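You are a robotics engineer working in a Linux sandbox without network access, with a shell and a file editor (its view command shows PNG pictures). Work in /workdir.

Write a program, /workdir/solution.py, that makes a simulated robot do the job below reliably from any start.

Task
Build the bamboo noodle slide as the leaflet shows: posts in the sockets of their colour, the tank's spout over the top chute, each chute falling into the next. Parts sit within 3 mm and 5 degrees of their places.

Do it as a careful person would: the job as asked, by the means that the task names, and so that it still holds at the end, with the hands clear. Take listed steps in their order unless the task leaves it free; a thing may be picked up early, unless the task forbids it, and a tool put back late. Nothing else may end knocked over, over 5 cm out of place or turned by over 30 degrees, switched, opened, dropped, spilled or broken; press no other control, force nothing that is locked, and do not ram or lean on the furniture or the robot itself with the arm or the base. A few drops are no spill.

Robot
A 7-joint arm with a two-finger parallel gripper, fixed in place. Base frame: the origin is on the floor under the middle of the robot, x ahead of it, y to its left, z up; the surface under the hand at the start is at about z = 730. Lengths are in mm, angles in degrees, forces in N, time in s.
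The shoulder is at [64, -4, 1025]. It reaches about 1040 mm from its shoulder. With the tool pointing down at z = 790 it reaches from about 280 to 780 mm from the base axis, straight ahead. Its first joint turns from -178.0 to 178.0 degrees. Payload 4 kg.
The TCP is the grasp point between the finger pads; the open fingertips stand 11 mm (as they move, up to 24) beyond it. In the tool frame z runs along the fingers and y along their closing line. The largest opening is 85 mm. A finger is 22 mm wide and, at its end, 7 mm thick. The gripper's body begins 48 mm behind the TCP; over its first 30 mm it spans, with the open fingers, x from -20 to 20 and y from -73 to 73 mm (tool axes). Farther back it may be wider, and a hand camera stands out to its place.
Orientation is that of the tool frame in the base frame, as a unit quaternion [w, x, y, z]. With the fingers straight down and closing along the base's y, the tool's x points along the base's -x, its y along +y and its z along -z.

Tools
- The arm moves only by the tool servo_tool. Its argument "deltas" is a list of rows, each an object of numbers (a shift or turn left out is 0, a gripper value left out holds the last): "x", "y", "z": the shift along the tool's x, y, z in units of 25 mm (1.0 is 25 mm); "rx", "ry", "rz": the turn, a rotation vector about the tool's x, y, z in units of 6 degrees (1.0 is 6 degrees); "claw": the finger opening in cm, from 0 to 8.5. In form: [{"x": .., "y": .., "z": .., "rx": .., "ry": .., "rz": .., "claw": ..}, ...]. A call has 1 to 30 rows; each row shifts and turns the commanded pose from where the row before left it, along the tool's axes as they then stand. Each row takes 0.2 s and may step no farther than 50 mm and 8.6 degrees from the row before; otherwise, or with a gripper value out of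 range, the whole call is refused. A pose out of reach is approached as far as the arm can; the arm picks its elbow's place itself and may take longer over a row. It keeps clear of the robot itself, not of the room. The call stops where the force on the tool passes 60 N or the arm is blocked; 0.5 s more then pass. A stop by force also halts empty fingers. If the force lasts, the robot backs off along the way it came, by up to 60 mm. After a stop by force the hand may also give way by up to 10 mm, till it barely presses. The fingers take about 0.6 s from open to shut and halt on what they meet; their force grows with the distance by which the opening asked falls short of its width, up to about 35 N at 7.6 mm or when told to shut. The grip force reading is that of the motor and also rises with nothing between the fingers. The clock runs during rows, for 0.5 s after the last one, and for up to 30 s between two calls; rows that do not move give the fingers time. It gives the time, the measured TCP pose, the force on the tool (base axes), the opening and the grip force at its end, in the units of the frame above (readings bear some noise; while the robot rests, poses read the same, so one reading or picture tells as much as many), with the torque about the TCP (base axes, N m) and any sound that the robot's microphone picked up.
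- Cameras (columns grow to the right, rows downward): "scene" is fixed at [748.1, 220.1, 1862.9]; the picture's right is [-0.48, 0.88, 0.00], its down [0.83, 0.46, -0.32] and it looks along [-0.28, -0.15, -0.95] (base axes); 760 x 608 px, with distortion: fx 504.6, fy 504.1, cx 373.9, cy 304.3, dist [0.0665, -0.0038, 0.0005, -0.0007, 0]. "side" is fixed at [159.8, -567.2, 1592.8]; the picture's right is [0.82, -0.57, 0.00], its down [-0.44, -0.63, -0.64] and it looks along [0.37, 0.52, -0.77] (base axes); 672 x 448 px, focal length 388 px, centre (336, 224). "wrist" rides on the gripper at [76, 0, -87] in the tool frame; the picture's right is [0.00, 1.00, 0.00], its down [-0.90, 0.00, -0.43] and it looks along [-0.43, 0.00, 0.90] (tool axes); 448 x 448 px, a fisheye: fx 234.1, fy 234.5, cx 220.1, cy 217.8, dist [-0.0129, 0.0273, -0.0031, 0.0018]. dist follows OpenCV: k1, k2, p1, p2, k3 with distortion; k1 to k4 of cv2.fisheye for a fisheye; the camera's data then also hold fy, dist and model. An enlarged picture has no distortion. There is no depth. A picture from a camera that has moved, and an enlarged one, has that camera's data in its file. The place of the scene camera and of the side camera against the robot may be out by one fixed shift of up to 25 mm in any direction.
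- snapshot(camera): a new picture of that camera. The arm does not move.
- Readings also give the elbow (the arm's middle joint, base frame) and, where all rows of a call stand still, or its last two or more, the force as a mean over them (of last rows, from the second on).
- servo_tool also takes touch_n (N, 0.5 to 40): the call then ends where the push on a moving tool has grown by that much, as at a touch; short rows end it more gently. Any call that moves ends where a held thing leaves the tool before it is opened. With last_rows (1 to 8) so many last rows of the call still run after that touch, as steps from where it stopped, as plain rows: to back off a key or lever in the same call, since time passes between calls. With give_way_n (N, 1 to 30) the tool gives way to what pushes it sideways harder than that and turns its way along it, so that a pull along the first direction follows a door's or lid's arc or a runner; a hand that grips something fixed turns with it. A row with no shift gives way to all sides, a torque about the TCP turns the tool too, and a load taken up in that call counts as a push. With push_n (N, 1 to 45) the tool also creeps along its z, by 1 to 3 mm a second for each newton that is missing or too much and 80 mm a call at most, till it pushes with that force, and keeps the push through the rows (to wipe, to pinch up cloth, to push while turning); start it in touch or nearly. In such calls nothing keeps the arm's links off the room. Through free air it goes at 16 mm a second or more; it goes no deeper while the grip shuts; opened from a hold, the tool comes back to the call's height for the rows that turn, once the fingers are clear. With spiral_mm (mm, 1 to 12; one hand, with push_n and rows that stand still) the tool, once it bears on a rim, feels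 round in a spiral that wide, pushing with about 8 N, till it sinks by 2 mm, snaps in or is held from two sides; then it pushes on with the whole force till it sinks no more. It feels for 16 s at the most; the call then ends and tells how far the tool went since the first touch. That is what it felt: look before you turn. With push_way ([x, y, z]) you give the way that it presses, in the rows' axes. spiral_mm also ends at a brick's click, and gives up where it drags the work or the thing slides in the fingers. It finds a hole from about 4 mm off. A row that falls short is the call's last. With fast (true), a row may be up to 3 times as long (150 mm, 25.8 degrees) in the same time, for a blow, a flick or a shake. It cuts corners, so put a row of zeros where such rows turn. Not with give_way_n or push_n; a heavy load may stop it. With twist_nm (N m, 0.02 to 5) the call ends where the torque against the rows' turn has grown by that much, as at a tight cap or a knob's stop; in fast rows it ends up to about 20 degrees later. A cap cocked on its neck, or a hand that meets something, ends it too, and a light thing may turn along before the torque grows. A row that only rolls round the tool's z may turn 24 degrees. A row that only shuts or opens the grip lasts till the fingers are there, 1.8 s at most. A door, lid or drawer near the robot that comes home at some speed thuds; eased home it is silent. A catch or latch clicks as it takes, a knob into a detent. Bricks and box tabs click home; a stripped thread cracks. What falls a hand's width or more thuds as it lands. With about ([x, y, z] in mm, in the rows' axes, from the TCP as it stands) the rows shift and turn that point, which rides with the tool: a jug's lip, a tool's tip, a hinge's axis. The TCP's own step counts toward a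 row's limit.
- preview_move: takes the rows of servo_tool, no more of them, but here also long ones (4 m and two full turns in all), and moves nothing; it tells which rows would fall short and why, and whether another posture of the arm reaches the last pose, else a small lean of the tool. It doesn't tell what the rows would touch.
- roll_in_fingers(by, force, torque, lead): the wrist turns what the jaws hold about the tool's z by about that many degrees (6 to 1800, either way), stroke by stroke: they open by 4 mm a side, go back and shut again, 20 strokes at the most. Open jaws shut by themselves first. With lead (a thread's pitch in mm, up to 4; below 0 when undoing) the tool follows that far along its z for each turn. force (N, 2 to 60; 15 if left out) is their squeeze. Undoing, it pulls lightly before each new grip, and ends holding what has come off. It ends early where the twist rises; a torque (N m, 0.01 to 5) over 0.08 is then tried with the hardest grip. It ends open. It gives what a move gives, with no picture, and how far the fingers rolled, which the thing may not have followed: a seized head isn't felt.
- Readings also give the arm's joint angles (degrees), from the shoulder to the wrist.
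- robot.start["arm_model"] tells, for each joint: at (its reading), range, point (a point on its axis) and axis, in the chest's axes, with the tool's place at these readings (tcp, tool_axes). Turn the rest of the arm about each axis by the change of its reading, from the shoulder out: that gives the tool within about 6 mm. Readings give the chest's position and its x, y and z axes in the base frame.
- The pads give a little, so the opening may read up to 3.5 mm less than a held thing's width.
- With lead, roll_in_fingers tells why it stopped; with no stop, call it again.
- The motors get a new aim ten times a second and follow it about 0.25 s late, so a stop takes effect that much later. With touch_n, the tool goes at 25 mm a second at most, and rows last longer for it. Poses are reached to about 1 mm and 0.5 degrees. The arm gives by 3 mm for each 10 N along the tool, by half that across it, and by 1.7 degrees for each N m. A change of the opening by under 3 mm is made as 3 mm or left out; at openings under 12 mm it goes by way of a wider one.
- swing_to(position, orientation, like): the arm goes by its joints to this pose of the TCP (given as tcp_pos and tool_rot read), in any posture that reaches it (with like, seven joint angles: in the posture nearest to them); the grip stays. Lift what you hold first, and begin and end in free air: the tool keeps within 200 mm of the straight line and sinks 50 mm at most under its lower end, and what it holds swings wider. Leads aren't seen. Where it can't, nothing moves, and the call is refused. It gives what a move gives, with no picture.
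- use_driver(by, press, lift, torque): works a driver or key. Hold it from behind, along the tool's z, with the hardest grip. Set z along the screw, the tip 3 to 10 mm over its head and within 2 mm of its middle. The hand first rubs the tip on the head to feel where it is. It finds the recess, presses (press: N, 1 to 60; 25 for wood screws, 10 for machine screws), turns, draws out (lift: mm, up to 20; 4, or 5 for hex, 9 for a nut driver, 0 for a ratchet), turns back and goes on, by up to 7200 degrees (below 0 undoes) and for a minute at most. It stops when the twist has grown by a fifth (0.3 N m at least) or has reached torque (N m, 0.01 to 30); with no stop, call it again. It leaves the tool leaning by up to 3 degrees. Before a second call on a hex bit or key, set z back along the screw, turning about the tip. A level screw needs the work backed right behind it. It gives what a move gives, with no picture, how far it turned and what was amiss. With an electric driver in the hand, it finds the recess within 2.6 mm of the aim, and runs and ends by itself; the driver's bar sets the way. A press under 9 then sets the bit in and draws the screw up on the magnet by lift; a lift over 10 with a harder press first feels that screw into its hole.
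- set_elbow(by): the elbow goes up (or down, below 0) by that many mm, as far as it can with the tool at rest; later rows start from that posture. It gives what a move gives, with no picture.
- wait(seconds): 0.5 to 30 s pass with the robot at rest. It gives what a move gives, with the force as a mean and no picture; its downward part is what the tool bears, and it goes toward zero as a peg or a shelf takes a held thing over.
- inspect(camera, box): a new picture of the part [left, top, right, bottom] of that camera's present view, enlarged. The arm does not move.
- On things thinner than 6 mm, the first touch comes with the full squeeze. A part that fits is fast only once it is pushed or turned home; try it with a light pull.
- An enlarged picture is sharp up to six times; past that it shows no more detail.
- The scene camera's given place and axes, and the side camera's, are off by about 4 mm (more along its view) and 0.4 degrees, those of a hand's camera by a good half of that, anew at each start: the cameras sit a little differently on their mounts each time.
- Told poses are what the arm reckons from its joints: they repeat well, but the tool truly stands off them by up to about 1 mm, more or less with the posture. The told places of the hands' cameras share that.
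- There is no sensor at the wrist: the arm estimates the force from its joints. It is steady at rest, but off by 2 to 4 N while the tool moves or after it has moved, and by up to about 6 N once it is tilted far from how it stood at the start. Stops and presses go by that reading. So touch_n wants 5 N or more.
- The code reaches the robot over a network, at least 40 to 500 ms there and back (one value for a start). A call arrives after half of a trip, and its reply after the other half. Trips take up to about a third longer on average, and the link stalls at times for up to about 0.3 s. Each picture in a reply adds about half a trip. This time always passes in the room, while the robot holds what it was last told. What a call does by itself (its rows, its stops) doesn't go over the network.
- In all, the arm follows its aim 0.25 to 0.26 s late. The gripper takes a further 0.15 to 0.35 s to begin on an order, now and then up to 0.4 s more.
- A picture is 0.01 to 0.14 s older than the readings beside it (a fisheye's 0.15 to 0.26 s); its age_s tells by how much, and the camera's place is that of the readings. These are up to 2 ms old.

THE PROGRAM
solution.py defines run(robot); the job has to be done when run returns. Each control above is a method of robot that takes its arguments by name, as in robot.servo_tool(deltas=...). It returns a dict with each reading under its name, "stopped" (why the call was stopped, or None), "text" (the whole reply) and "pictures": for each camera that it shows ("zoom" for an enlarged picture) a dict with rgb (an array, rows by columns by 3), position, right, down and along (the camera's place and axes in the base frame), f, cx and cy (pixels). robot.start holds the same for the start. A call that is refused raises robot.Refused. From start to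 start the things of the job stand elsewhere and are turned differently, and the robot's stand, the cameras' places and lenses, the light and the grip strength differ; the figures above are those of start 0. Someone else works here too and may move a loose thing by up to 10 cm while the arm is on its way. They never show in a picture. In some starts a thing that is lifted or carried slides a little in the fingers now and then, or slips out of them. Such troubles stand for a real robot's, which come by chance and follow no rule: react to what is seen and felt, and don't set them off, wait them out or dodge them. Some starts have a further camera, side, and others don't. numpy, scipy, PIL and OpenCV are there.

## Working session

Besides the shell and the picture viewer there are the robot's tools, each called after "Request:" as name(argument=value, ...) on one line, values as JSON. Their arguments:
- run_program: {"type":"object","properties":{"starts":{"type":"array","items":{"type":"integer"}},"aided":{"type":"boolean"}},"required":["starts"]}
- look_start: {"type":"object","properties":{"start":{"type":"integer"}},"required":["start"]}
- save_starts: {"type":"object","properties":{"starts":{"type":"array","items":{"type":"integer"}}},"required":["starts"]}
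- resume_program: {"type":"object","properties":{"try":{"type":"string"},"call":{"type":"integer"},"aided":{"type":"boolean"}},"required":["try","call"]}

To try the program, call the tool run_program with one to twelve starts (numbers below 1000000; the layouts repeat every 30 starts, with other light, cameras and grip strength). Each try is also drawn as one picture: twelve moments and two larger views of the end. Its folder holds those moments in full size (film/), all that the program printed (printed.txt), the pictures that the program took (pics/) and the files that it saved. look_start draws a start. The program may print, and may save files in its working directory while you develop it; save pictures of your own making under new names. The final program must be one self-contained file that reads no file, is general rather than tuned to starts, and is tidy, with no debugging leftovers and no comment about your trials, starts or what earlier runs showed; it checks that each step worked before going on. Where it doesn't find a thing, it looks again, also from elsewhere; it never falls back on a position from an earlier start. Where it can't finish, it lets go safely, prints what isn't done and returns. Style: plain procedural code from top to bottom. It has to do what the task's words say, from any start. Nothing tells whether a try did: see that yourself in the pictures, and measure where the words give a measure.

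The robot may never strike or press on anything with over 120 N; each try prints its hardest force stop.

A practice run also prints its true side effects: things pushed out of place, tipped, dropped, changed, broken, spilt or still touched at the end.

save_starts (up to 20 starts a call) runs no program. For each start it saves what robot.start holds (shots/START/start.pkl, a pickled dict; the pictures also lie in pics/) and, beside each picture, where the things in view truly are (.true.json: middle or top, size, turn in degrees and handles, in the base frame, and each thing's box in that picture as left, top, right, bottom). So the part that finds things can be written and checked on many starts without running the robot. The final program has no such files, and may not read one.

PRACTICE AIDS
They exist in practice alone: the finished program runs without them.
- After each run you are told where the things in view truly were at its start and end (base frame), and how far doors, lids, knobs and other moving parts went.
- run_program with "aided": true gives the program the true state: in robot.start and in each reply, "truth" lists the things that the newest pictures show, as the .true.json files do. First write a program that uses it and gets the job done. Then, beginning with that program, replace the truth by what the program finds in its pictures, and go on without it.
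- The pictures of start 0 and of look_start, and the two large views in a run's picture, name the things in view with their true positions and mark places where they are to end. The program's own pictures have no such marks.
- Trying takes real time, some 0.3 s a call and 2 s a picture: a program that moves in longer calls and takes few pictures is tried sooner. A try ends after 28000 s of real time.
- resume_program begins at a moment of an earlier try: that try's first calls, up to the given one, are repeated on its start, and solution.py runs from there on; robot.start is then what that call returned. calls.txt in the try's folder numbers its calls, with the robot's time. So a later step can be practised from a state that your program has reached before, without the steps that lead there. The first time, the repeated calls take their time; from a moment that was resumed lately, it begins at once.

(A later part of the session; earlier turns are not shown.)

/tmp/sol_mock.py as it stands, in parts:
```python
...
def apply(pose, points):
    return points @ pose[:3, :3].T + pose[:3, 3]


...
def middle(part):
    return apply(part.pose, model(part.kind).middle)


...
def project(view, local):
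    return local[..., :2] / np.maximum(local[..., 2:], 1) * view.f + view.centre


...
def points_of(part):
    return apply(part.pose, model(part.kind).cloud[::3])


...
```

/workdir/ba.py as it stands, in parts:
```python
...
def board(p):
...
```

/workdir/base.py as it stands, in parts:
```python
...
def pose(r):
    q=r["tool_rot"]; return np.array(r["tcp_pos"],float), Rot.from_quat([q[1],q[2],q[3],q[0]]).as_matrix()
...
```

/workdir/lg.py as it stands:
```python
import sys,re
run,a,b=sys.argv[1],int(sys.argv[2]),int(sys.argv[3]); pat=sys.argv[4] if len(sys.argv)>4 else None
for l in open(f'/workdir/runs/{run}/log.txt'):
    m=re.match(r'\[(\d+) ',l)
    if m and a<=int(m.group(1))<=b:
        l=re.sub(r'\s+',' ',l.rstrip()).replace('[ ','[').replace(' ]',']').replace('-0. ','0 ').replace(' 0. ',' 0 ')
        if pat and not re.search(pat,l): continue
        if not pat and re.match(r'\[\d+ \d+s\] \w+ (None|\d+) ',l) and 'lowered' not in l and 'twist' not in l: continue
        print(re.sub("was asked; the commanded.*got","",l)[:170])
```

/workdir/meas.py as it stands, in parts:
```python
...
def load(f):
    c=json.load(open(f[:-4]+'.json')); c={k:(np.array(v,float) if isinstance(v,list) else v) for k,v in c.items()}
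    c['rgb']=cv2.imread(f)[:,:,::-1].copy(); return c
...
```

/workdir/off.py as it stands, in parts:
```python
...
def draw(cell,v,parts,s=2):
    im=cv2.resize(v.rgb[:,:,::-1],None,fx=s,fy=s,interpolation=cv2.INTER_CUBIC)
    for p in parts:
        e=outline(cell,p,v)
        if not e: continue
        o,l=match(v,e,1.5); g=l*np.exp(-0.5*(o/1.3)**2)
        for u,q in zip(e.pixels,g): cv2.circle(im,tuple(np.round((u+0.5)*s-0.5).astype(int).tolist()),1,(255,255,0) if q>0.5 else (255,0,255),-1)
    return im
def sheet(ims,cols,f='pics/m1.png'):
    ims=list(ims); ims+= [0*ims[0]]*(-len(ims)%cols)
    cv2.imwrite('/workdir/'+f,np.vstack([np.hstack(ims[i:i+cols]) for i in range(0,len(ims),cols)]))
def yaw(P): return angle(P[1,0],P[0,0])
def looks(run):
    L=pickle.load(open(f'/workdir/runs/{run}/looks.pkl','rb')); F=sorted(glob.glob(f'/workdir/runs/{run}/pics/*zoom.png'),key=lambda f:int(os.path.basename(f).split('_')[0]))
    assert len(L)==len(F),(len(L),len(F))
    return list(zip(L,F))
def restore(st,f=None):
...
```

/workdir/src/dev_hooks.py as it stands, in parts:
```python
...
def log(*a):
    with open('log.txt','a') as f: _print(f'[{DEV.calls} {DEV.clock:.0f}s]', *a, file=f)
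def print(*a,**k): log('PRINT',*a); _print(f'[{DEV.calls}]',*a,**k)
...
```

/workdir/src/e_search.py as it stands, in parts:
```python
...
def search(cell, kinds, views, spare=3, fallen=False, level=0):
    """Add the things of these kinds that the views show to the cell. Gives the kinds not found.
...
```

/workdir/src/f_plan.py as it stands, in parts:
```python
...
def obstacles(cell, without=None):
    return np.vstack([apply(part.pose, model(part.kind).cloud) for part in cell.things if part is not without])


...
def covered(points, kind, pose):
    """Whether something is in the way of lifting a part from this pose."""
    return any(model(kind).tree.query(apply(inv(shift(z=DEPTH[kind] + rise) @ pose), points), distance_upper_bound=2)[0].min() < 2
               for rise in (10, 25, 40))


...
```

```bash
cd /workdir; ls runs | tail -12; cat sub.py; cat t_held.py; cat t_fallen.py | head -60; grep -h PRINT runs/017_start*/log.txt | sed 's/^\[[0-9]* [0-9]*s\] //' | sort | uniq -c
```

```text
015_start7
016_start0
016_start3
016_start7
017_start0
017_start1
017_start2
017_start3
017_start4
017_start5
017_start6
017_start7
def sub(f,*pairs):
    s=open('/workdir/src/'+f).read()
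    for a,b in pairs:
        assert s.count(a)==1,(f,a,s.count(a)); s=s.replace(a,b)
    open('/workdir/src/'+f,'w').write(s)
from off import *
for run in ['017_start%d'%k for k in range(8)]:
  L=looks(run)
  for st,f in L:
    if st['held'] is not None and st['things'][st['held']][0]=='chute' and (run=='017_start0' or st['gap']<45):
        cell,v=restore(st,f); part=cell.held
        grip=inv(cell.grasp.pose); out=[]
        ax=grip@CHUTE_RIM
        for roll,pitch in product((0,-10,10,-20,20),(0,)):
            part.pose=cell.tool@turn('y',pitch)@ax@turn('x',roll)@inv(CHUTE_RIM)
            for d in (8,2): fit(cell,part,[v],np.array([4,1,4,6,4,0.3]),cell.tool,d)
            s=to_vector(inv(cell.tool)@part.pose@cell.grasp.pose)
            out.append((part.score,s))
        o=max(out,key=lambda o:o[0])
        print(run[-1],st['calls'],st['gap'],'grasp roll',round(np.degrees(np.arcsin(cell.grasp.pose[2,1]))),round(o[0],2),o[1].round(1))
from off import *
L=looks('016_start0')
S=[(st,f) for st,f in L if 890<st['calls']<957]
print([st['calls'] for st,f in S])
cell=restore(S[-1][0]); views=[restore(st,f)[1] for st,f in S]
print([(p.kind,p.step) for p in cell.things])
t=time.time(); print(search(cell,['blue'],views[:10],15,True),time.time()-t); p=cell.things[-1]; print(p.kind,p.score,p.edges,p.pose)
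goal=cell.board.pose@STEPS[12].pose
t=time.time(); job=plan(cell,p,goal); print(job.cost,time.time()-t)
if job.cost<99: print(job.take, job.grasp.cost)
t=time.time(); job=plan_aside(cell,p,goal); print(job.cost,time.time()-t, job.goal[:3,3], job.take)
cell.things.pop()
for level in 8,25,45:
    t=time.time(); m=search(cell,['blue'],views[:10],8,True,level); print(level,m,time.time()-t)
    if not m: p=cell.things.pop(); print(p.score,p.pose[:3,3],p.pose[:3,2])
for k in 'tank','cup','red','chute':
  for level in 0,25:
    t=time.time(); m=search(cell,[k],views[:10],8,True,level); print(k,level,m,time.time()-t)
    if not m: p=cell.things.pop(); print(p.score,p.pose[:3,3],p.pose[:3,2])
      1 PRINT Looking again, since no chute is to be seen.
      1 PRINT Looking again, since the blue has slid in the fingers.
      1 PRINT Looking again, since the blue has slipped out.
     17 PRINT Looking again, since the chute can't be brought to its place.
      1 PRINT Looking again, since the chute doesn't go in.
      1 PRINT Looking again, since the chute has slipped out.
      1 PRINT Looking again, since the cup has slid in the fingers.
      2 PRINT Looking again, since the cup isn't where it was.
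     19 PRINT Looking again, since the flag can't be brought to its place.
      7 PRINT Looking again, since the flag has slid in the fingers.
      1 PRINT Looking again, since the flag isn't where it was put.
      2 PRINT Looking again, since the flag isn't where it was.
      4 PRINT Looking again, since the grip on the sieve is wrong.
      1 PRINT Looking again, since the red doesn't sit right.
      1 PRINT Looking again, since the red isn't where it was.
      1 PRINT Looking again, since the tub has slid in the fingers.
     17 PRINT Looking again, since the yellow can't be brought to its place.
      1 PRINT Looking again, since the yellow has slid in the fingers.
      1 PRINT Looking again, since the yellow has slipped out.
      1 PRINT Not done: chute (step 14), tank (step 15), lid (step 16), flag (step 17)
      1 PRINT Not done: flag (step 17)
      1 PRINT Not done: yellow (step 9), chute (step 10), white (step 11), blue (step 12), blue (step 13), chute (step 14), tank (step 15), lid (step 16), flag (step 17)
      5 PRINT The noodle slide is built.
```

```bash
cd /workdir; for s in 0 1 2 3 4 5 6 7; do echo == $s; python lg.py 017_start$s 0 5000 'PRINT|END' | uniq -f2 | head -24; done
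```

```text
== 0
[430 768s] PRINT Looking again, since the chute doesn't go in.
[646 1217s] PRINT Looking again, since the chute has slipped out.
[711 1327s] PRINT Looking again, since no chute is to be seen.
[743 1395s] PRINT Looking again, since the chute can't be brought to its place.
[1247 2203s] PRINT Not done: chute (step 14), tank (step 15), lid (step 16), flag (step 17)
[1247 2203s] END real 2611
== 1
[94 200s] PRINT Looking again, since the cup isn't where it was.
[180 322s] PRINT Looking again, since the tub has slid in the fingers.
[265 444s] PRINT Looking again, since the grip on the sieve is wrong.
[584 931s] PRINT Looking again, since the blue has slid in the fingers.
[669 1072s] PRINT Looking again, since the blue has slipped out.
[929 1582s] PRINT Looking again, since the flag isn't where it was.
[1042 1738s] PRINT The noodle slide is built.
[1042 1738s] END real 2026
== 2
[178 304s] PRINT Looking again, since the grip on the sieve is wrong.
[903 1380s] PRINT The noodle slide is built.
[903 1380s] END real 1519
== 3
[75 179s] PRINT Looking again, since the cup has slid in the fingers.
[373 730s] PRINT Looking again, since the yellow has slid in the fingers.
[424 821s] PRINT Looking again, since the yellow has slipped out.
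[493 970s] PRINT Looking again, since the yellow can't be brought to its place.
[991 1913s] PRINT Not done: yellow (step 9), chute (step 10), white (step 11), blue (step 12), blue (step 13), chute (step 14), tank (step 15), lid (step 16), flag (step 
[991 1913s] END real 1880
== 4
[194 363s] PRINT Looking again, since the red isn't where it was.
[297 548s] PRINT Looking again, since the red doesn't sit right.
[822 1524s] PRINT The noodle slide is built.
[822 1524s] END real 1808
== 5
[630 1173s] PRINT Looking again, since the flag isn't where it was put.
[663 1223s] PRINT Looking again, since the flag can't be brought to its place.
[1224 2537s] PRINT Not done: flag (step 17)
[1224 2537s] END real 4936
== 6
[764 1497s] PRINT The noodle slide is built.
[764 1497s] END real 1656
== 7
[94 195s] PRINT Looking again, since the cup isn't where it was.
[684 1185s] PRINT Looking again, since the flag has slid in the fingers.
[1114 2080s] PRINT Looking again, since the flag isn't where it was.
[1225 2237s] PRINT The noodle slide is built.
[1225 2237s] END real 2568
```

```bash
cd /workdir; python lg.py 017_start3 355 495 | cut -c1-150; sed -n '362,374p;410,426p' runs/017_start3/trace.txt | cut -c1-150
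```

```text
[356 698s] fit chute 0.73 n86 d [0.82 -0.16 0 0. 0 0.27] at [551.12 495.28 730.]
[356 698s] fit chute 0.83 n181 d [0.53 -0.29 0 0. 0 -0.24] at [483.77 485.5 730.]
[356 698s] fit yellow 0.77 n95 d [0.23 -1. 0 0 0 0.] at [563.65 662.77 730.]
[356 698s] fit white 0.66 n85 d [-1.48 -1.22 0 0 0 -0.] at [394.01 531.65 730.]
[359 702s] fit yellow 0.81 n63 d [0.16 -0.25 0 0. 0 0.] at [563.59 663.53 730.]
[363 711s] gripped 29.1 off [-0.14 0.03 -0.06 0.31 0.08 0.13] j3 0.3
[366 714s] fits yellow 0.59 n148 d [0.35 0.83 -34.07 0.25 -0.04 -0.11] at [563.54 665.11 730.23]
[366 714s] slip False 0.59 [-13.1 -0.05 31.47 0.09 0.13] 29.7
[371 726s] lowered -0.08 off [2.01 0.02 0.98 -0.01 0.4 0.05] force [-0.4 -3.3 8.3] j3 0.4
[373 730s] PRINT Looking again, since the yellow has slid in the fingers.
[407 785s] fit board 0.67 n4784 d [-0.1 -0.06 0 0. 0 0.02] at [468.17 180.73 730.]
[407 785s] fit chute 0.87 n835 d [0.08 -0.01 0 0 0 0.02] at [550.38 495.43 730.]
[407 785s] fit chute 0.91 n711 d [0.14 0.01 0 0 0 0.02] at [483.39 485.81 730.]
[407 785s] fit flag 0.91 n475 d [-0.23 -0.19 0 0 0 -0.05] at [632.48 -163.55 736.6]
[407 785s] fit lid 0.84 n499 d [-0.17 0.02 0 0 0 -0.] at [582.33 -332.89 730.]
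[407 785s] fit tank 0.68 n568 d [-0.09 -0.06 0 0 0 -0.16] at [473.32 -376.13 730.]
[407 785s] fit yellow 0.68 n426 d [0.15 0.01 0 0 0 -0.] at [381.21 473.66 730.]
[407 785s] fit blue 0.66 n522 d [0.18 0.07 0 0 0. -0.] at [347.4 403.89 730.]
[407 785s] fit leaflet 0.72 n761 d [0.08 0 0 0 0 0.02] at [707.71 -95.26 730.]
[407 785s] fit yellow 0.71 n179 d [-0.66 1.03 0 0 0 0.] at [562.93 664.56 730.]
[407 785s] fit white 0.69 n333 d [0.09 0.04 0 0 0. 0.] at [395.57 532.91 730.]
[407 785s] fit blue 0.64 n560 d [0.15 0.02 0 0 0 -0.] at [412.26 410.19 730.]
[407 785s] fits cup 0.54 n537 d [0.61 0.95 0.27 1.44 -2.09 0.] at [494.65 227.3 750.29]
[407 785s] misfit 0.56 [-1.56 1.48 0.29 2.09 1.44 0.]
[407 785s] fits cup 0.58 n397 d [0.95 0.49 0.04 0.26 -2.37 -0.01] at [482.13 141.33 750.05]
[407 785s] misfit 0.53 [-0.6 1.95 0.06 2.37 0.26 -0.01]
[407 785s] fits sieve 0.58 n501 d [0.07 -1.53 -0.18 0.17 -0.3 0.] at [393.31 258.24 763.82]
[407 785s] misfit 0.51 [1.48 0.16 -0.18 0.3 0.17 0.]
[407 785s] fits chute 0.85 n450 d [0.2 -0.43 -0.47 0.28 0.37 -0.24] at [388.2 128.43 794.53]
[407 785s] misfit 0.2 [-0.29 -0.02 -0.47 0.37 -0.28 -0.24]
[407 785s] search missing []
[407 785s] search missing []
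[407 785s] search missing []
[407 785s] search missing []
[407 785s] search missing []
[407 785s] mount [1.67 0.46 -0.81 -0.26 0.02 -0.15]
[407 785s] ==== STEP 7 yellow real 757
[407 785s] planned in 1.4
[407 785s] take yellow [562.93 664.56 730.] cost 4.1 tilt 24 joints [54. 72. 29. 4. 55. -10.] goal [543.2 55.75 750.]
[412 801s] fit chute 0.82 n205 d [-0.55 -0.29 0 0 0 -0.54] at [549.81 495.14 730.]
[412 801s] fit chute 0.78 n200 d [0.76 -0.95 0 0 0 0.3] at [484.15 484.86 730.]
[412 801s] fit yellow 0.64 n180 d [-0.06 -0.75 0 0 0 -0.] at [562.87 663.81 730.]
[412 801s] fit white 0.68 n220 d [-0.19 -0.24 0 0 0 0.] at [395.39 532.67 730.]
[415 805s] fit yellow 0.82 n62 d [0.2 -0.1 0 0. 0 -0.] at [563.12 664.46 730.]
[419 813s] gripped 29.7 off [-0.32 0.23 0.4 -0.13 0 -0.07] j3 0.2
[422 817s] fits yellow 0.60 n133 d [0.29 0.31 0.33 -0.06 0.21 -0.08] at [563.46 665.61 765.83]
[422 817s] slip True 0.6 [0.94 0.05 -0.5 0.07 -0.19] 29.7
[423 819s] stop servo_tool stopped in row 5: the held thing left the tool; [-0.7, -1.2, -1.0] [546.4, 641.6, 960.6]
[424 821s] PRINT Looking again, since the yellow has slipped out.
[458 877s] fit board 0.67 n4785 d [-0.15 0 0. 0 0 0.03] at [468.02 180.74 730.]
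[458 877s] fit chute 0.88 n830 d [-0.17 -0.18 0 0 0 -0.02] at [550.2 495.26 730.]
[458 877s] fit chute 0.92 n710 d [-0.2 -0.15 0 0 0 -0.03] at [483.18 485.66 730.]
[458 877s] fit flag 0.90 n474 d [0.23 0.16 0 0 0 0.03] at [632.75 -163.39 736.6]
[458 877s] fit lid 0.84 n492 d [0.09 -0.05 0 0 0 0.] at [582.42 -332.94 730.]
[458 877s] fit tank 0.68 n568 d [0.11 -0.07 0 0 0 -0.03] at [473.43 -376.2 730.]
[458 877s] fit yellow 0.69 n421 d [-0.22 -0.08 0 0. 0 -0.] at [380.99 473.58 730.]
[458 877s] fit blue 0.66 n524 d [-0.24 -0.04 0 0 0. -0.] at [347.16 403.85 730.]
[458 877s] fit leaflet 0.75 n760 d [0.07 -0.06 0 0 0 0.03] at [707.77 -95.38 730.]
[458 877s] fit white 0.69 n334 d [-0.14 -0.05 0 0 0. 0.] at [395.44 532.86 730.]
[458 877s] fit blue 0.64 n560 d [-0.2 -0.02 0 0 0 -0.] at [412.06 410.18 730.]
[458 877s] fits cup 0.54 n535 d [0.6 1.02 0.61 1.61 -1.81 -0.] at [494.35 227.45 750.63]
[458 877s] misfit 0.54 [-1.7 1.36 0.63 1.81 1.61 -0.]
[458 877s] fits cup 0.58 n395 d [0.98 0.44 0.13 0.2 -2.24 -0.] at [481.96 141.27 750.15]
[458 877s] misfit 0.5 [-0.52 1.91 0.15 2.24 0.19 -0.]
[458 877s] fits sieve 0.58 n507 d [-0.14 -1.43 0.07 0.46 0.19 -0.] at [392.77 258.39 764.07]
[458 877s] misfit 0.48 [1.3 -0.2 0.07 -0.19 0.46 -0.]
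[458 877s] fits chute 0.85 n453 d [-0.17 -0.24 -1.04 0.16 0.92 -0.21] at [387.44 128.52 793.96]
[458 877s] misfit 0.28 [-0.16 0.61 -1.04 0.92 -0.16 -0.21]
[458 877s] search missing ['yellow']
[458 877s] search missing []
[458 877s] search missing []
[458 877s] search missing []
[458 877s] search missing []
[458 877s] mount [1.67 0.46 -0.81 -0.26 0.02 -0.15]
[458 877s] ==== STEP 7 yellow real 835
[458 877s] planned in 1.6
[458 877s] take yellow [380.99 473.58 730.] cost 10.4 tilt 60 joints [85. 63. 81. 62. 73. 37.] goal [543.11 55.79 750.]
[464 904s] fit board 0.71 n632 d [1. -0.9 0 0 0 -0.11] at [469.02 179.83 730.]
[464 904s] fit chute 0.00 n0 d [0. 0 0. 0 0. -0.] at [483.18 485.66 730.]
[464 904s] fit yellow 0.00 n0 d [0. 0 0 0 0. -0.] at [380.99 473.58 730.]
[464 904s] fit blue 0.00 n0 d [0. 0 0. 0 0 -0.] at [347.16 403.85 730.]
[464 904s] fit white 0.77 n63 d [0.44 -0.25 0 0. 0 -0.] at [395.88 532.62 730.]
[464 904s] fit blue 0.78 n74 d [0.84 0.38 0 0 0 -0.] at [412.9 410.56 730.]
[467 909s] fit yellow 0.55 n166 d [1.5 -0.74 0 0 0. -0.] at [382.49 472.83 730.]
[471 917s] gripped 29.7 off [0.01 0.12 -0.2 0.18 0.16 -0.08] j3 0.7
[474 920s] fits yellow 0.49 n141 d [0.53 0.04 -0.04 0.2 0.15 -0.04] at [382.84 472.61 764.26]
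[474 920s] slip True 0.49 [-0.32 0.13 0.71 -0.04 0.04] 29.7
[479 940s] fits yellow 0.44 n140 d [0.63 0.99 -0.02 -0.94 0.49 0.01] at [617.61 64.2 996.48]
[479 940s] slip True 0.44 [-1.4 -0.03 2.04 0.01 1.1] 29.7
[479 940s] fit board 0.64 n170 d [4.12 -0.42 0 0 0 1.55] at [472.14 180.31 730.]
[479 940s] fit flag 0.00 n0 d [0 0 0. 0 0. -0.] at [632.75 -163.39 736.6]
[479 940s] fit leaflet 0.00 n0 d [0 0 0. 0 0 0.] at [707.77 -95.38 730.]
[484 949s] fits yellow 0.45 n142 d [0.1 0.31 -0.27 0 0.03 -0.] at [618.9 65.3 802.76]
[484 949s] slip True 0.45 [-0.25 0.06 1.12 -0.01 0.06] 29.7
[484 949s] fit board 0.67 n450 d [0.26 0.26 0.03 0.01 0 -0.1] at [468.28 181. 730.03]
[489 965s] lowered -0.36 off [0.45 -0.46 -0.07 -0.01 -0.43 -0.17] force [-0.6 0.2 8.] j3 -1.9
[493 970s] fits yellow 0.52 n150 d [1.24 2.03 -0.46 -0.19 0.32 0.] at [544.8 57.73 749.33]
[493 970s] misfit 0.81 [2.4 -0.52 -0.69 0.04 -0.1 0.09]
[493 970s] ==== STEP 8 yellow real 911
[493 970s] PRINT Looking again, since the yellow can't be brought to its place.
362 servo_tool [563.6, 663.2, 812.4] [-0.7, -3.2, -0.1] 43.1 0.0 [53.9, 71.7, 0.3, 29.7, 3.3, 54.7, -9.3] 
363 servo_tool [563.5, 663.4, 813.0] [-0.5, -3.4, 0.1] 29.1 21.9 [53.9, 71.6, 0.3, 29.8, 3.3, 54.7, -9.3] 
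364 servo_tool [563.3, 663.4, 847.2] [-0.2, -0.5, -0.5] 29.7 21.6 [53.9, 69.9, 0.2, 27.2, 3.2, 58.9, -9.0] 
365 wait [563.4, 663.6, 847.3] [0.0, -0.5, 0.0] 29.7 21.7 [53.9, 70.0, 0.2, 27.1, 3.2, 59.0, -9.0] 
366 inspect None None None None None [161, 218, 279, 336]
367 servo_tool [562.9, 662.9, 847.5] [0.4, -0.4, -0.2] 29.7 22.0 [54.1, 69.9, 0.5, 27.4, 3.5, 59.0, -9.2] 
368 servo_tool [563.2, 662.6, 865.0] [-0.4, -2.1, -1.9] 29.7 22.3 [54.1, 69.4, 0.5, 25.1, 3.5, 61.7, -9.0] 
369 wait [563.2, 662.7, 865.1] [-0.4, -2.2, -1.9] 29.7 21.8 [54.1, 69.4, 0.5, 25.1, 3.5, 61.7, -9.0] 
370 servo_tool [564.5, 664.5, 847.0] [-0.5, -3.5, 8.6] 29.7 22.1 [54.0, 70.5, 0.4, 26.2, 3.4, 59.4, -9.1] 
371 wait [564.6, 664.6, 847.0] [-0.4, -3.3, 8.3] 29.7 21.9 [54.0, 70.5, 0.4, 26.2, 3.4, 59.3, -9.1] 
372 servo_tool [564.5, 664.6, 847.0] [0.4, -2.6, -1.3] 43.7 0.1 [54.0, 70.3, 0.4, 26.5, 3.5, 59.2, -9.1] 
373 servo_tool [546.0, 645.6, 891.2] [0.6, -2.3, -0.6] 43.7 0.0 [54.3, 62.5, 0.2, 35.7, 3.7, 58.3, -9.5] 
374 servo_tool [501.4, 582.4, 1128.8] [-0.5, -0.6, -0.5] 43.7 0.0 [54.1, 47.4, -0.3, 23.6, 3.6, 85.4, -7.8] 
410 swing_to [499.2, 581.9, 1137.8] [-0.3, -0.6, -0.8] 42.8 0.1 [53.9, 47.6, -2.4, 21.6, 5.6, 87.1, -8.3] 
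411 wait [499.5, 581.2, 1138.6] [-0.4, -0.5, -0.7] 42.8 0.1 [53.8, 47.6, -2.4, 21.6, 5.6, 87.1, -8.3] 
412 inspect None None None None None [64, 64, 384, 384]
413 servo_tool [545.4, 648.1, 867.9] [1.2, -1.8, 0.7] 42.8 0.2 [54.5, 63.6, 0.1, 37.7, 4.3, 55.0, -10.2] 
414 wait [545.3, 647.9, 867.7] [0.9, -1.8, 0.8] 42.8 0.0 [54.5, 63.5, 0.1, 37.9, 4.3, 54.8, -10.2] 
415 inspect None None None None None [177, 182, 267, 272]
416 servo_tool [554.4, 655.6, 840.0] [-0.6, -2.8, 0.3] 42.8 0.0 [53.9, 67.3, -0.2, 34.5, 3.9, 54.4, -9.7] 
417 wait [554.4, 655.5, 840.3] [-0.6, -2.6, 0.4] 42.8 0.1 [53.9, 67.3, -0.2, 34.6, 3.9, 54.3, -9.7] 
418 servo_tool [563.3, 664.5, 812.9] [1.4, -1.7, 0.6] 42.8 0.1 [54.0, 71.9, 0.1, 29.0, 4.0, 55.3, -9.7] 
419 servo_tool [563.2, 664.2, 812.5] [1.4, -1.8, 0.3] 29.7 21.7 [54.1, 71.9, 0.2, 29.1, 4.0, 55.3, -9.7] 
420 servo_tool [563.1, 665.6, 848.1] [-1.0, -2.6, -1.4] 29.7 21.9 [54.1, 70.7, 0.1, 25.4, 3.9, 60.2, -9.4] 
421 wait [563.1, 665.4, 848.0] [-0.9, -2.8, -1.2] 29.7 21.7 [54.1, 70.7, 0.1, 25.4, 3.9, 60.2, -9.4] 
422 inspect None None None None None [160, 218, 278, 336]
423 servo_tool [546.4, 641.6, 960.6] [-0.7, -1.2, -1.0] 0.0 18.1 [54.0, 60.6, -0.3, 27.1, 3.9, 68.7, -8.8] 
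424 wait [546.6, 641.9, 960.7] [-0.4, -1.4, 0.0] 0.0 17.7 [54.0, 60.6, -0.3, 27.1, 3.9, 68.5, -8.8] 
425 servo_tool [504.8, 585.3, 1138.7] [1.2, -0.6, -0.6] 0.0 18.1 [54.0, 50.2, -0.5, 16.0, 3.8, 90.1, -7.5] 
426 servo_tool [504.8, 585.3, 1138.9] [1.3, -0.5, -0.3] 85.1 0.0 [54.0, 50.2, -0.4, 15.8, 3.8, 90.3, -7.5] 
```

```bash
cd /workdir; python lg.py 017_start1 570 700 | cut -c1-150 | grep -v "fit "; sed -n '650,670p' runs/017_start1/trace.txt | cut -c1-150; python lg.py 017_start0 625 650; sed -n '634,648p' runs/017_start0/trace.txt | cut -c1-150
```

```text
[574 915s] gripped 30.0 off [-0.28 0.49 -0.12 -0.18 -0.21 0.28] j3 0.0
[577 917s] fits blue 0.33 n144 d [-0.97 -0.41 -5.51 0.28 -0.17 -0.09] at [685.76 530.47 758.79]
[577 917s] slip False 0.33 [-3.14 -0.17 4.64 0.07 0.51] 30.0
[582 928s] lowered -5.61 off [-1.55 -0.06 5.44 0.34 0.05 -0.09] force [0.3 -1.7 7.6] j3 -0.3
[584 931s] PRINT Looking again, since the blue has slid in the fingers.
[617 972s] fits cup 0.52 n522 d [1.41 -0.73 0.17 0.4 -2.23 0.01] at [495.07 225.18 750.19]
[617 972s] fits cup 0.58 n409 d [-0.2 -0.56 0.59 -0.54 -2.27 0.01] at [480.46 139.96 750.61]
[617 972s] fits sieve 0.56 n517 d [0.47 0.15 0.58 0.35 -0.33 0.] at [393.29 260.02 764.57]
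[617 972s] fits chute 0.78 n377 d [0.31 1.12 0.55 0.51 -0.47 0.36] at [388.23 130.13 795.56]
[617 972s] fits chute 0.77 n530 d [-0.21 0.28 -0.56 0.67 -0.01 0.14] at [492.49 56.36 844.44]
[617 972s] fits white 0.62 n408 d [0.01 0.37 0.1 -0.05 -0.45 0.] at [566.59 308.01 750.1]
[617 972s] search missing []
[617 972s] search missing []
[617 972s] search missing []
[617 972s] search missing []
[617 972s] search missing []
[617 972s] mount [-2.76 1.43 -1.28 -0.07 -0.08 -0.15]
[617 972s] ==== STEP 11 blue real 1016
[617 972s] planned in 0.3
[617 972s] take blue [685.18 531.98 730.] cost 3.7 tilt 24 joints [41. 66. 33. 1. 57. -3.] goal [565.72 215.73 750.]
[629 994s] gripped 30.0 off [0.14 0.69 1.05 -0.16 0.07 0.35] j3 0.0
[632 997s] fits blue 0.42 n146 d [-0.52 -0.07 -4.22 0.2 -0.15 -0.05] at [685.55 531.35 761.18]
[632 997s] slip True 0.42 [-2.49 -0.21 2.52 0.03 0.17] 30.0
[637 1009s] fits blue 0.40 n128 d [-0.71 -0.48 -3.14 0.25 -0.22 -0.02] at [575.67 141.84 904.56]
[637 1009s] slip True 0.4 [-4.8 -0.13 4.93 0.01 0.5] 30.0
[642 1020s] fits blue 0.28 n169 d [-0.52 -0.22 -3.24 0.31 -0.2 -0.06] at [576.65 141.13 799.15]
[642 1020s] slip True 0.28 [-4.6 -0.14 5.13 0.04 0.53] 30.0
[647 1038s] lowered -3.21 off [-0.87 0.07 3.13 -0.07 -0.27 -0.15] force [0.5 -3. 2.7] j3 -3.5
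[651 1042s] fits blue 0.83 n70 d [-0.21 -0.03 2.14 0.29 -0.18 0.] at [565.66 215.84 748.91]
[651 1042s] ==== STEP 12 blue real 1107
[651 1042s] planned in 0.3
[651 1042s] take blue [463.12 691.71 730.] cost 4.0 tilt 24 joints [54. 67. 31. -17. 64. -136.] goal [565.7 115.73 750.]
[664 1064s] gripped 29.3 off [-0.01 0.11 0 0.14 0.08 0.4] j3 0.6
[667 1066s] fits blue 0.58 n175 d [-0.01 0.93 -0.86 0.07 -0.09 0.07] at [463.33 692.32 764.04]
[667 1066s] slip True 0.58 [-0.44 0.06 1.13 0.06 -0.14] 29.3
[668 1070s] stop servo_tool stopped in row 8: the held thing left the tool; [-2.0, -2.9, 1.9] [408.3, 616.0, 1135.4]
[668 1070s] SOUND heard: thud
[669 1072s] PRINT Looking again, since the blue has slipped out.
650 wait [551.2, 200.6, 941.1] [0.2, -1.7, 0.0] 42.9 0.2 [13.8, 23.5, -2.5, 102.7, -17.9, 34.7, 42.6] 
651 inspect None None None None None [174, 184, 264, 274]
652 servo_tool [551.2, 200.6, 941.2] [0.3, -1.8, 0.0] 42.9 0.0 [13.8, 23.5, -2.5, 102.7, -17.9, 34.7, 42.6] 
653 servo_tool [551.5, 200.6, 1018.1] [-1.0, -1.3, 0.6] 42.9 0.0 [14.9, 18.2, -0.9, 94.7, -14.8, 47.5, 37.9] 
654 swing_to [577.9, 443.2, 1036.7] [1.5, -0.3, 0.2] 42.9 0.0 [34.3, 38.7, -0.1, 57.5, -15.0, 64.8, -51.3] 
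655 swing_to [458.5, 659.6, 1016.9] [0.2, -2.0, 1.5] 42.9 0.1 [52.8, 59.5, 0.8, 19.3, -16.1, 82.9, -140.0] 
656 wait [458.7, 659.5, 1017.4] [0.2, -1.9, 1.4] 42.9 0.1 [52.8, 59.4, 0.8, 19.3, -16.1, 82.9, -140.0] 
657 inspect None None None None None [64, 64, 384, 384]
658 servo_tool [464.4, 667.7, 917.4] [-0.9, -0.6, 1.5] 42.9 0.0 [52.8, 61.0, 0.1, 34.3, -16.7, 67.0, -135.4] 
659 wait [464.4, 667.7, 917.5] [-0.9, -0.5, 1.8] 42.9 0.2 [52.8, 60.9, 0.1, 34.3, -16.7, 67.0, -135.4] 
660 inspect None None None None None [136, 107, 304, 275]
661 servo_tool [464.0, 679.6, 890.7] [1.1, -1.5, 1.0] 42.9 0.1 [53.2, 63.6, -0.1, 33.6, -17.1, 64.7, -135.2] 
662 wait [464.0, 679.4, 890.5] [1.1, -1.4, 0.6] 42.9 0.0 [53.1, 63.6, -0.1, 33.7, -17.1, 64.7, -135.2] 
663 servo_tool [463.6, 691.3, 863.2] [0.6, -0.2, 2.4] 42.9 0.1 [54.2, 66.9, 0.6, 31.0, -16.9, 64.0, -136.4] 
664 servo_tool [463.5, 691.3, 863.0] [0.7, -0.5, 2.6] 29.3 27.1 [54.2, 67.0, 0.6, 31.0, -16.9, 64.0, -136.4] 
665 servo_tool [463.2, 691.1, 898.9] [0.2, -1.8, 1.4] 29.3 26.9 [54.3, 66.0, 1.1, 26.6, -16.7, 69.2, -137.9] 
666 wait [463.3, 691.3, 897.9] [0.7, -1.4, 1.3] 29.3 26.9 [54.2, 66.0, 1.0, 26.7, -16.7, 69.0, -137.9] 
667 inspect None None None None None [98, 101, 342, 345]
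668 servo_tool [408.3, 616.0, 1135.4] [-2.0, -2.9, 1.9] 0.0 21.6 [54.4, 47.4, 1.8, 22.3, -16.1, 91.2, -143.9] 
669 wait [408.4, 616.1, 1135.3] [-1.7, -2.7, 2.2] 0.0 21.8 [54.4, 47.6, 1.7, 21.8, -16.1, 91.5, -144.0] 
670 servo_tool [408.2, 616.0, 1139.0] [-1.2, -2.7, 0.9] 0.0 21.4 [54.4, 48.0, 1.8, 20.4, -16.1, 92.6, -144.3] 
[626 1141s] fits chute 0.42 n135 d [1.93 -1.32 -1.09 2.49 2.55 1.61] at [768.94 373.93 762.7]
[626 1141s] slip True 0.42 [3.46 0 2.46 0.01 -3.97] 44.0
[631 1153s] fits chute 0.43 n156 d [0.47 0.18 -1.57 -1.21 0.07 -0.03] at [472.39 81.59 1010.68]
[631 1153s] slip True 0.43 [2.84 0.09 4.04 0 -2.82] 44.0
[631 1153s] fit board 0.63 n435 d [-0.1 0.63 0 0 0 0.04] at [432.18 54.29 730.]
[636 1170s] fits chute 0.45 n311 d [0.11 -16.59 -2.02 -9.51 0.43 -3.23] at [471.3 61.58 940.47]
[636 1170s] slip False 0.45 [17.45 -0.13 5.57 0.02 6.09] 44.0
[641 1188s] fits chute 0.48 n300 d [0.78 1.04 -0.96 2.03 -0.17 1.41] at [471.99 84.55 940.92]
[641 1188s] slip True 0.48 [17. -0.36 6.82 0.04 3.69] 44.0
[641 1188s] fit board 0.71 n580 d [-0.35 0.02 -0.34 -0.02 -0.01 0.14] at [431.93 53.68 729.66]
[641 1188s] fit blue 0.00 n0 d [0 0 0 0 0 -0.] at [531.22 84.84 749.67]
[641 1188s] fit blue 0.70 n28 d [0.47 -0.04 0.01 0 0.01 0.] at [527.79 -15.12 749.7]
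[645 1216s] stop servo_tool stopped in row 13: the held thing left the tool; [0.6, 1.6, -1.3] [527.7, 52.3, 941.1]
[646 1217s] PRINT Looking again, since the chute has slipped out.
[648 1221s] SOUND heard: thud, thud
635 wait [472.1, 86.2, 986.8] [0.9, 0.0, -1.4] 44.0 34.2 [22.4, 8.0, 3.1, 113.5, 15.6, 42.3, -122.7] 
636 inspect None None None None None [55, 35, 328, 307]
637 servo_tool [470.3, 99.6, 991.7] [2.2, -0.3, -2.5] 44.0 34.8 [14.8, 5.7, 1.9, 115.6, -1.2, 37.7, -103.8] 
638 wait [470.3, 99.4, 991.6] [2.1, -0.3, -2.4] 44.0 34.6 [14.8, 5.7, 1.9, 115.5, -1.1, 37.7, -103.9] 
639 inspect None None None None None [93, 48, 373, 328]
640 wait [470.3, 99.4, 991.6] [2.3, -0.4, -2.4] 44.0 34.4 [14.8, 5.7, 1.9, 115.5, -1.1, 37.7, -103.9] 
641 inspect None None None None None [70, 35, 308, 274]
642 servo_tool [528.7, 51.1, 991.6] [0.4, 0.0, -2.4] 43.5 33.3 [6.3, 12.3, 0.9, 107.0, -1.6, 40.4, -96.6] 
643 servo_tool [528.1, 50.8, 974.6] [1.3, 0.3, -0.3] 43.5 33.1 [6.1, 13.5, 0.9, 109.0, -2.0, 37.3, -96.0] 
644 wait [528.3, 50.8, 975.1] [1.4, 0.3, -0.3] 43.5 33.0 [6.1, 13.5, 0.9, 108.9, -2.0, 37.3, -96.1] 
645 servo_tool [527.7, 52.3, 941.1] [0.6, 1.6, -1.3] 9.5 7.2 [6.3, 16.5, 0.8, 112.3, -2.4, 31.3, -95.7] 
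646 wait [527.9, 52.2, 940.8] [1.2, 0.2, -0.9] 7.5 34.8 [6.3, 16.5, 0.9, 112.3, -2.4, 31.2, -95.7] 
647 servo_tool [527.9, 52.2, 1139.0] [2.0, -0.5, -1.9] 7.5 34.9 [7.6, 6.8, 2.2, 85.5, -1.3, 67.6, -97.3] 
648 servo_tool [527.5, 52.4, 1139.5] [1.8, -0.1, -1.0] 85.2 0.0 [7.6, 6.8, 2.2, 85.5, -1.2, 67.6, -97.4] 
649 swing_to [448.0, -196.2, 1141.4] [1.2, 0.2, -1.4] 85.2 0.0 [-11.8, -0.3, 15.7, 93.8, -0.8, 63.7, -48.0] 
```

```bash
cd /workdir; cp -r src src_017; python -c "import mujoco" 2>&1 | tail -1; ls runs/017_start5/state_* | tail -22 | head -4; ls runs/017_start3/state_* | sort -t_ -k3 -n | sed -n 8,14p; cat > t_rec.py <<'E'
from off import *
def state(run,n): return restore(pickle.load(open(f'/workdir/runs/{run}/state_{n}.pkl','rb')))
if __name__=='__main__':
  for run,n,k in ('017_start5',663,'flag'),('017_start3',493,'yellow'),('017_start0',743,'chute'):
    cell=state(run,n); p=[t for t in cell.things if t.kind==k and t.step is None][0]
    print(run,k,p.pose.round(2),cell.board.pose[:3,3],yaw(cell.board.pose))
    pts=obstacles(cell,p); print('covered',covered(pts,k,p.pose), 'nearest',cKDTree(pts).query(points_of(p))[0].min())
E
python t_rec.py
```

```text
runs/017_start5/state_323.pkl
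runs/017_start5/state_359.pkl
runs/017_start5/state_392.pkl
runs/017_start5/state_421.pkl
runs/017_start3/state_315.pkl
runs/017_start3/state_350.pkl
runs/017_start3/state_407.pkl
runs/017_start3/state_458.pkl
runs/017_start3/state_493.pkl
runs/017_start3/state_525.pkl
runs/017_start3/state_556.pkl
017_start5 flag [[ -0.21  -0.03   0.98 485.14]
 [  0.97   0.14   0.21 281.93]
 [ -0.14   0.99  -0.   736.6 ]
 [  0.     0.     0.     1.  ]] [557.66 107.7  730.  ] -88.6610934904591
covered False nearest 7.513024300367039
017_start3 yellow [[ -0.    -0.21   0.98 579.38]
 [ -0.     0.98   0.21 659.78]
 [ -1.     0.    -0.   745.  ]
 [  0.     0.     0.     1.  ]] [468.02 180.74 730.  ] -89.96056409814516
covered False nearest 55.43892458243706
017_start0 chute [[   0.93    0.38    0.    860.2 ]
 [  -0.38    0.93    0.   -134.86]
 [  -0.     -0.      1.    730.  ]
 [   0.      0.      0.      1.  ]] [432.2   53.64 730.  ] -92.35783432688703
covered True nearest 0.8826313502783547
```

```bash
cd /workdir; python - <<'E'
from off import *
import itertools
ims=[]
for run,lo,hi,k in ('017_start5',631,663,'flag'),('017_start3',425,458,'yellow'),('017_start0',712,743,'chute'):
    c=[]
    n={'flag':663,'yellow':493,'chute':743}[k]
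    cell0=restore(pickle.load(open(f'/workdir/runs/{run}/state_{n}.pkl','rb'))); p=[t for t in cell0.things if t.kind==k and t.step is None][0]
    for st,f in looks(run):
        if lo<=st['calls']<=hi:
            cell,v=restore(st,f); px=project(v,apply(inv(v.told),middle(p))); c.append((norm(px-224),v))
    v=min(c,key=lambda o:o[0])[1]; ims.append(draw(cell0,v,[p],1.4))
sheet(ims,3)
E
```

```text
(no output)
```

View /workdir/pics/m1.png

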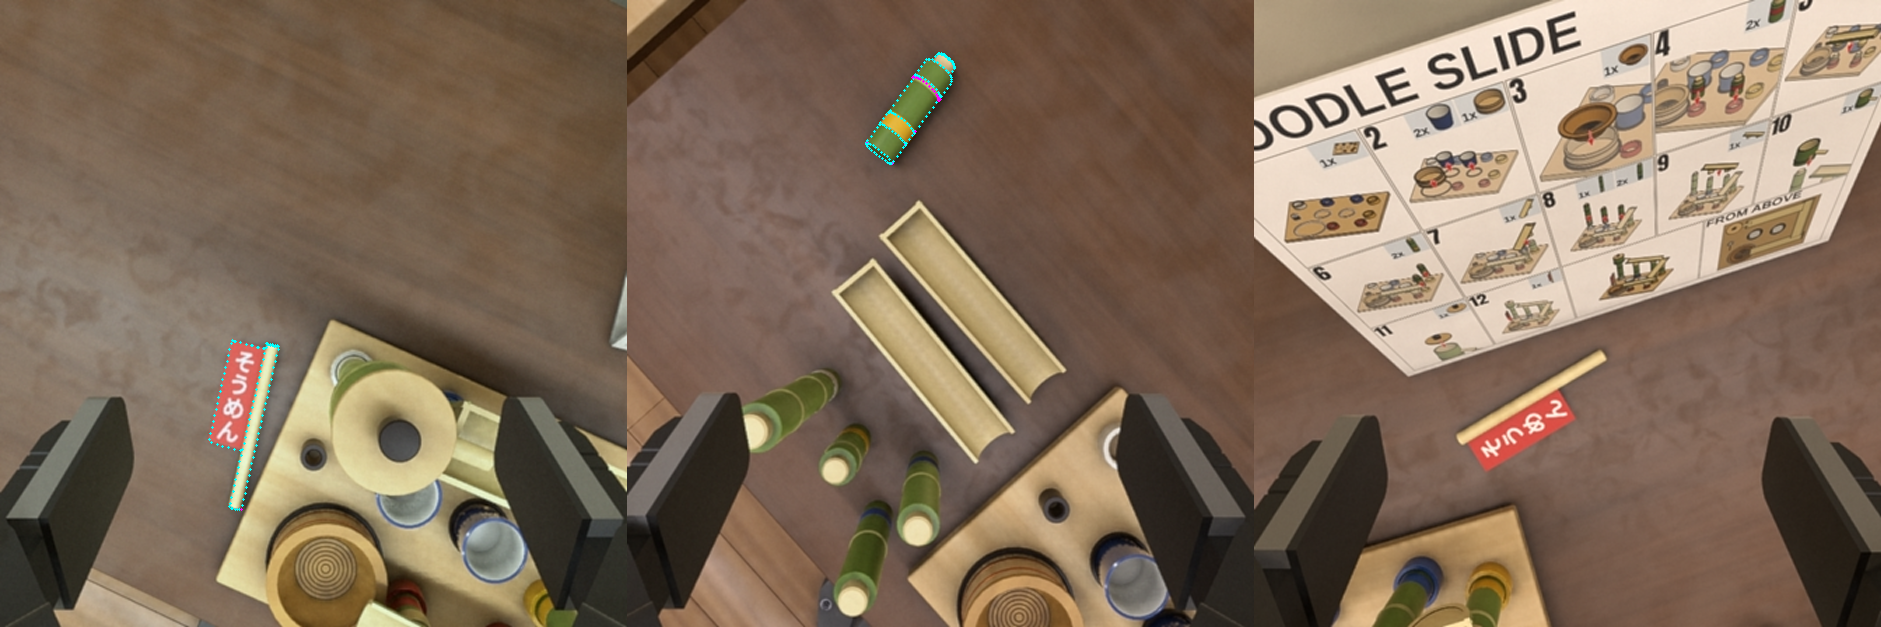

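```bash
cd /workdir; python - <<'E'
import re,glob,collections
D=collections.defaultdict(list); F=collections.defaultdict(list)
for f in sorted(glob.glob('runs/017_start*/log.txt')):
    k=None; stop=False; sp=False
    for l in open(f):
        m=re.search(r'take (\w+)',l)
        if m: k=m.group(1)
        if 'stop servo' in l: stop=True
        if 'SPIRAL' in l: sp=True
        m=re.search(r'lowered (\S+) .*force \[(.*?)\]',l)
        if m: D[k].append(f"{float(m.group(1)):.1f}/{float(m.group(2).split()[2]):.0f}"+'s'*stop+'P'*sp)
        if 'gripped' in l or m: stop=sp=False
        m=re.search(r'slip (\w+) (\S+) ',l)
        if m: F[k].append(float(m.group(2)))
for k,v in D.items(): print(k,' '.join(v))
import numpy as np
for k,v in F.items(): print(k,np.percentile(v,[0,10,50,90]).round(2))
E
grep -h "chute None" runs/017_start0/log.txt | tail -3; python lg.py 017_start0 711 743 'chute|missing' | head -20
```

```text
cup 0.6/8 0.4/7 0.6/6sP 1.1/10 0.1/7 2.0/9 1.7/2s -0.0/7 -0.0/7 0.1/7 -0.1/6 1.3/9 1.4/8 0.2/6 0.9/8 -0.1/5 0.3/7
tub -2.0/2 -0.1/0s -1.4/6 -2.0/3 -1.2/6 -1.8/3 -1.4/4 -0.7/5 -1.3/6 -1.5/1
sieve 2.0/1s 0.6/7 0.2/8 0.7/10 0.9/10 0.4/8 0.7/1s 0.2/4
red -1.7/4 -1.9/2 -1.7/6 -2.1/6 -2.1/0sP -1.0/6 -1.2/2sP -1.4/7 -1.4/10 -1.1/4 -1.6/6 -2.0/1sP -1.6/1sP -2.0/4 -1.7/3 -2.5/-1sP
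chute -0.2/8 11.5/5sP 10.5/8sP 7.0/8sP 7.5/7sP -7.5/6 -0.3/6 -0.0/7 -0.8/5 -0.5/2 -0.7/5 -0.2/6 -0.7/6 -0.6/10 -1.2/6 -0.6/6 -0.6/3 -0.9/7 -0.7/6 -0.3/6 -0.6/9 -0.9/4 -0.7/7 -0.3/5 -0.3/7 -0.3/6
yellow -0.4/-0sP -1.1/6 -1.5/4 -1.2/8 -1.0/0sP 0.4/9 -0.1/8 -0.4/8 2.3/6sP -0.8/6 -1.8/4 -1.0/9 -1.3/5 -3.1/5 -0.3/8 -2.1/0
white -0.4/4 -0.2/5 -1.2/3 -1.9/2 -1.9/4 -1.3/3 -0.7/-2s -1.6/3
blue -2.2/2 -1.4/7 -5.6/8 -3.2/3 -0.0/1s -1.6/4 -2.2/3 -1.8/3 0.6/8 -1.1/7 -1.0/5 -1.5/3 -1.2/4 -1.1/5 -2.6/0 -1.3/2
tank -1.1/4 -0.7/4 -1.5/4 -0.9/6 -1.5/6 -1.0/2
lid 1.9/8 -0.5/6 -1.3/3 -0.6/4 -1.4/6 -1.1/2
flag 19.6/7sP -0.7/5 0.2/6 0.6/9 -3.5/1 0.2/8 -12.2/-1 -5.1/10 -5.0/8 -5.3/0s -4.3/10 -5.8/8 -5.5/7 -6.9/8 -2.5/6sP
cup [0.29 0.31 0.39 0.5 ]
tub [0.44 0.51 0.59 0.67]
sieve [0.62 0.66 0.72 0.77]
red [0.32 0.39 0.51 0.59]
chute [0.22 0.52 0.71 0.79]
yellow [0.35 0.4  0.46 0.55]
white [0.36 0.4  0.52 0.59]
blue [0.28 0.42 0.5  0.59]
tank [0.36 0.4  0.48 0.56]
lid [0.34 0.4  0.48 0.57]
flag [0.12 0.25 0.49 0.62]
[1184 2106s]    chute None 0.44 [ 860.18 -134.84  730.  ] -22 1.0
[1215 2157s]    chute None 0.45 [ 860.44 -134.78  730.  ] -22 1.0
[1247 2203s]    chute None 0.45 [ 859.52 -134.33  730.  ] -22 1.0
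[711 1327s] fits chute 0.84 n1073 d [0.32 -0.44 -0.79 0.21 0.41 -0.24] at [350.29 4.56 794.22]
[711 1327s] fits chute 0.86 n1033 d [-0.56 -0.88 -0.42 -0.17 0.08 -0.1] at [451.53 -73.24 844.59]
[711 1327s] search missing ['chute']
[711 1327s] search missing ['chute']
[711 1327s] search missing ['chute']
[711 1327s] search missing ['chute']
[711 1327s] search missing ['chute']
[711 1327s] chute 6 0.84 [350.16 4.89 795.] 88 1.0
[711 1327s] chute 9 0.86 [452.13 -72.28 845.] 178 1.0
[711 1327s] ==== STEP 13 chute real 1797
[711 1327s] PRINT Looking again, since no chute is to be seen.
[743 1395s] fits chute 0.89 n522 d [0.47 -0.44 -0.82 0.33 0.56 -0.19] at [350.33 4.69 794.19]
[743 1395s] fits chute 0.83 n511 d [0.02 -0.99 -0.69 -0.77 0.02 -0.11] at [452.04 -73.65 844.32]
[743 1395s] search missing ['chute']
[743 1395s] search missing []
[743 1395s] search missing []
[743 1395s] search missing []
[743 1395s] search missing []
[743 1395s] chute 6 0.89 [350.13 4.97 795.] 88 1.0
[743 1395s] chute 9 0.83 [452.03 -72.29 845.] 178 1.0
```

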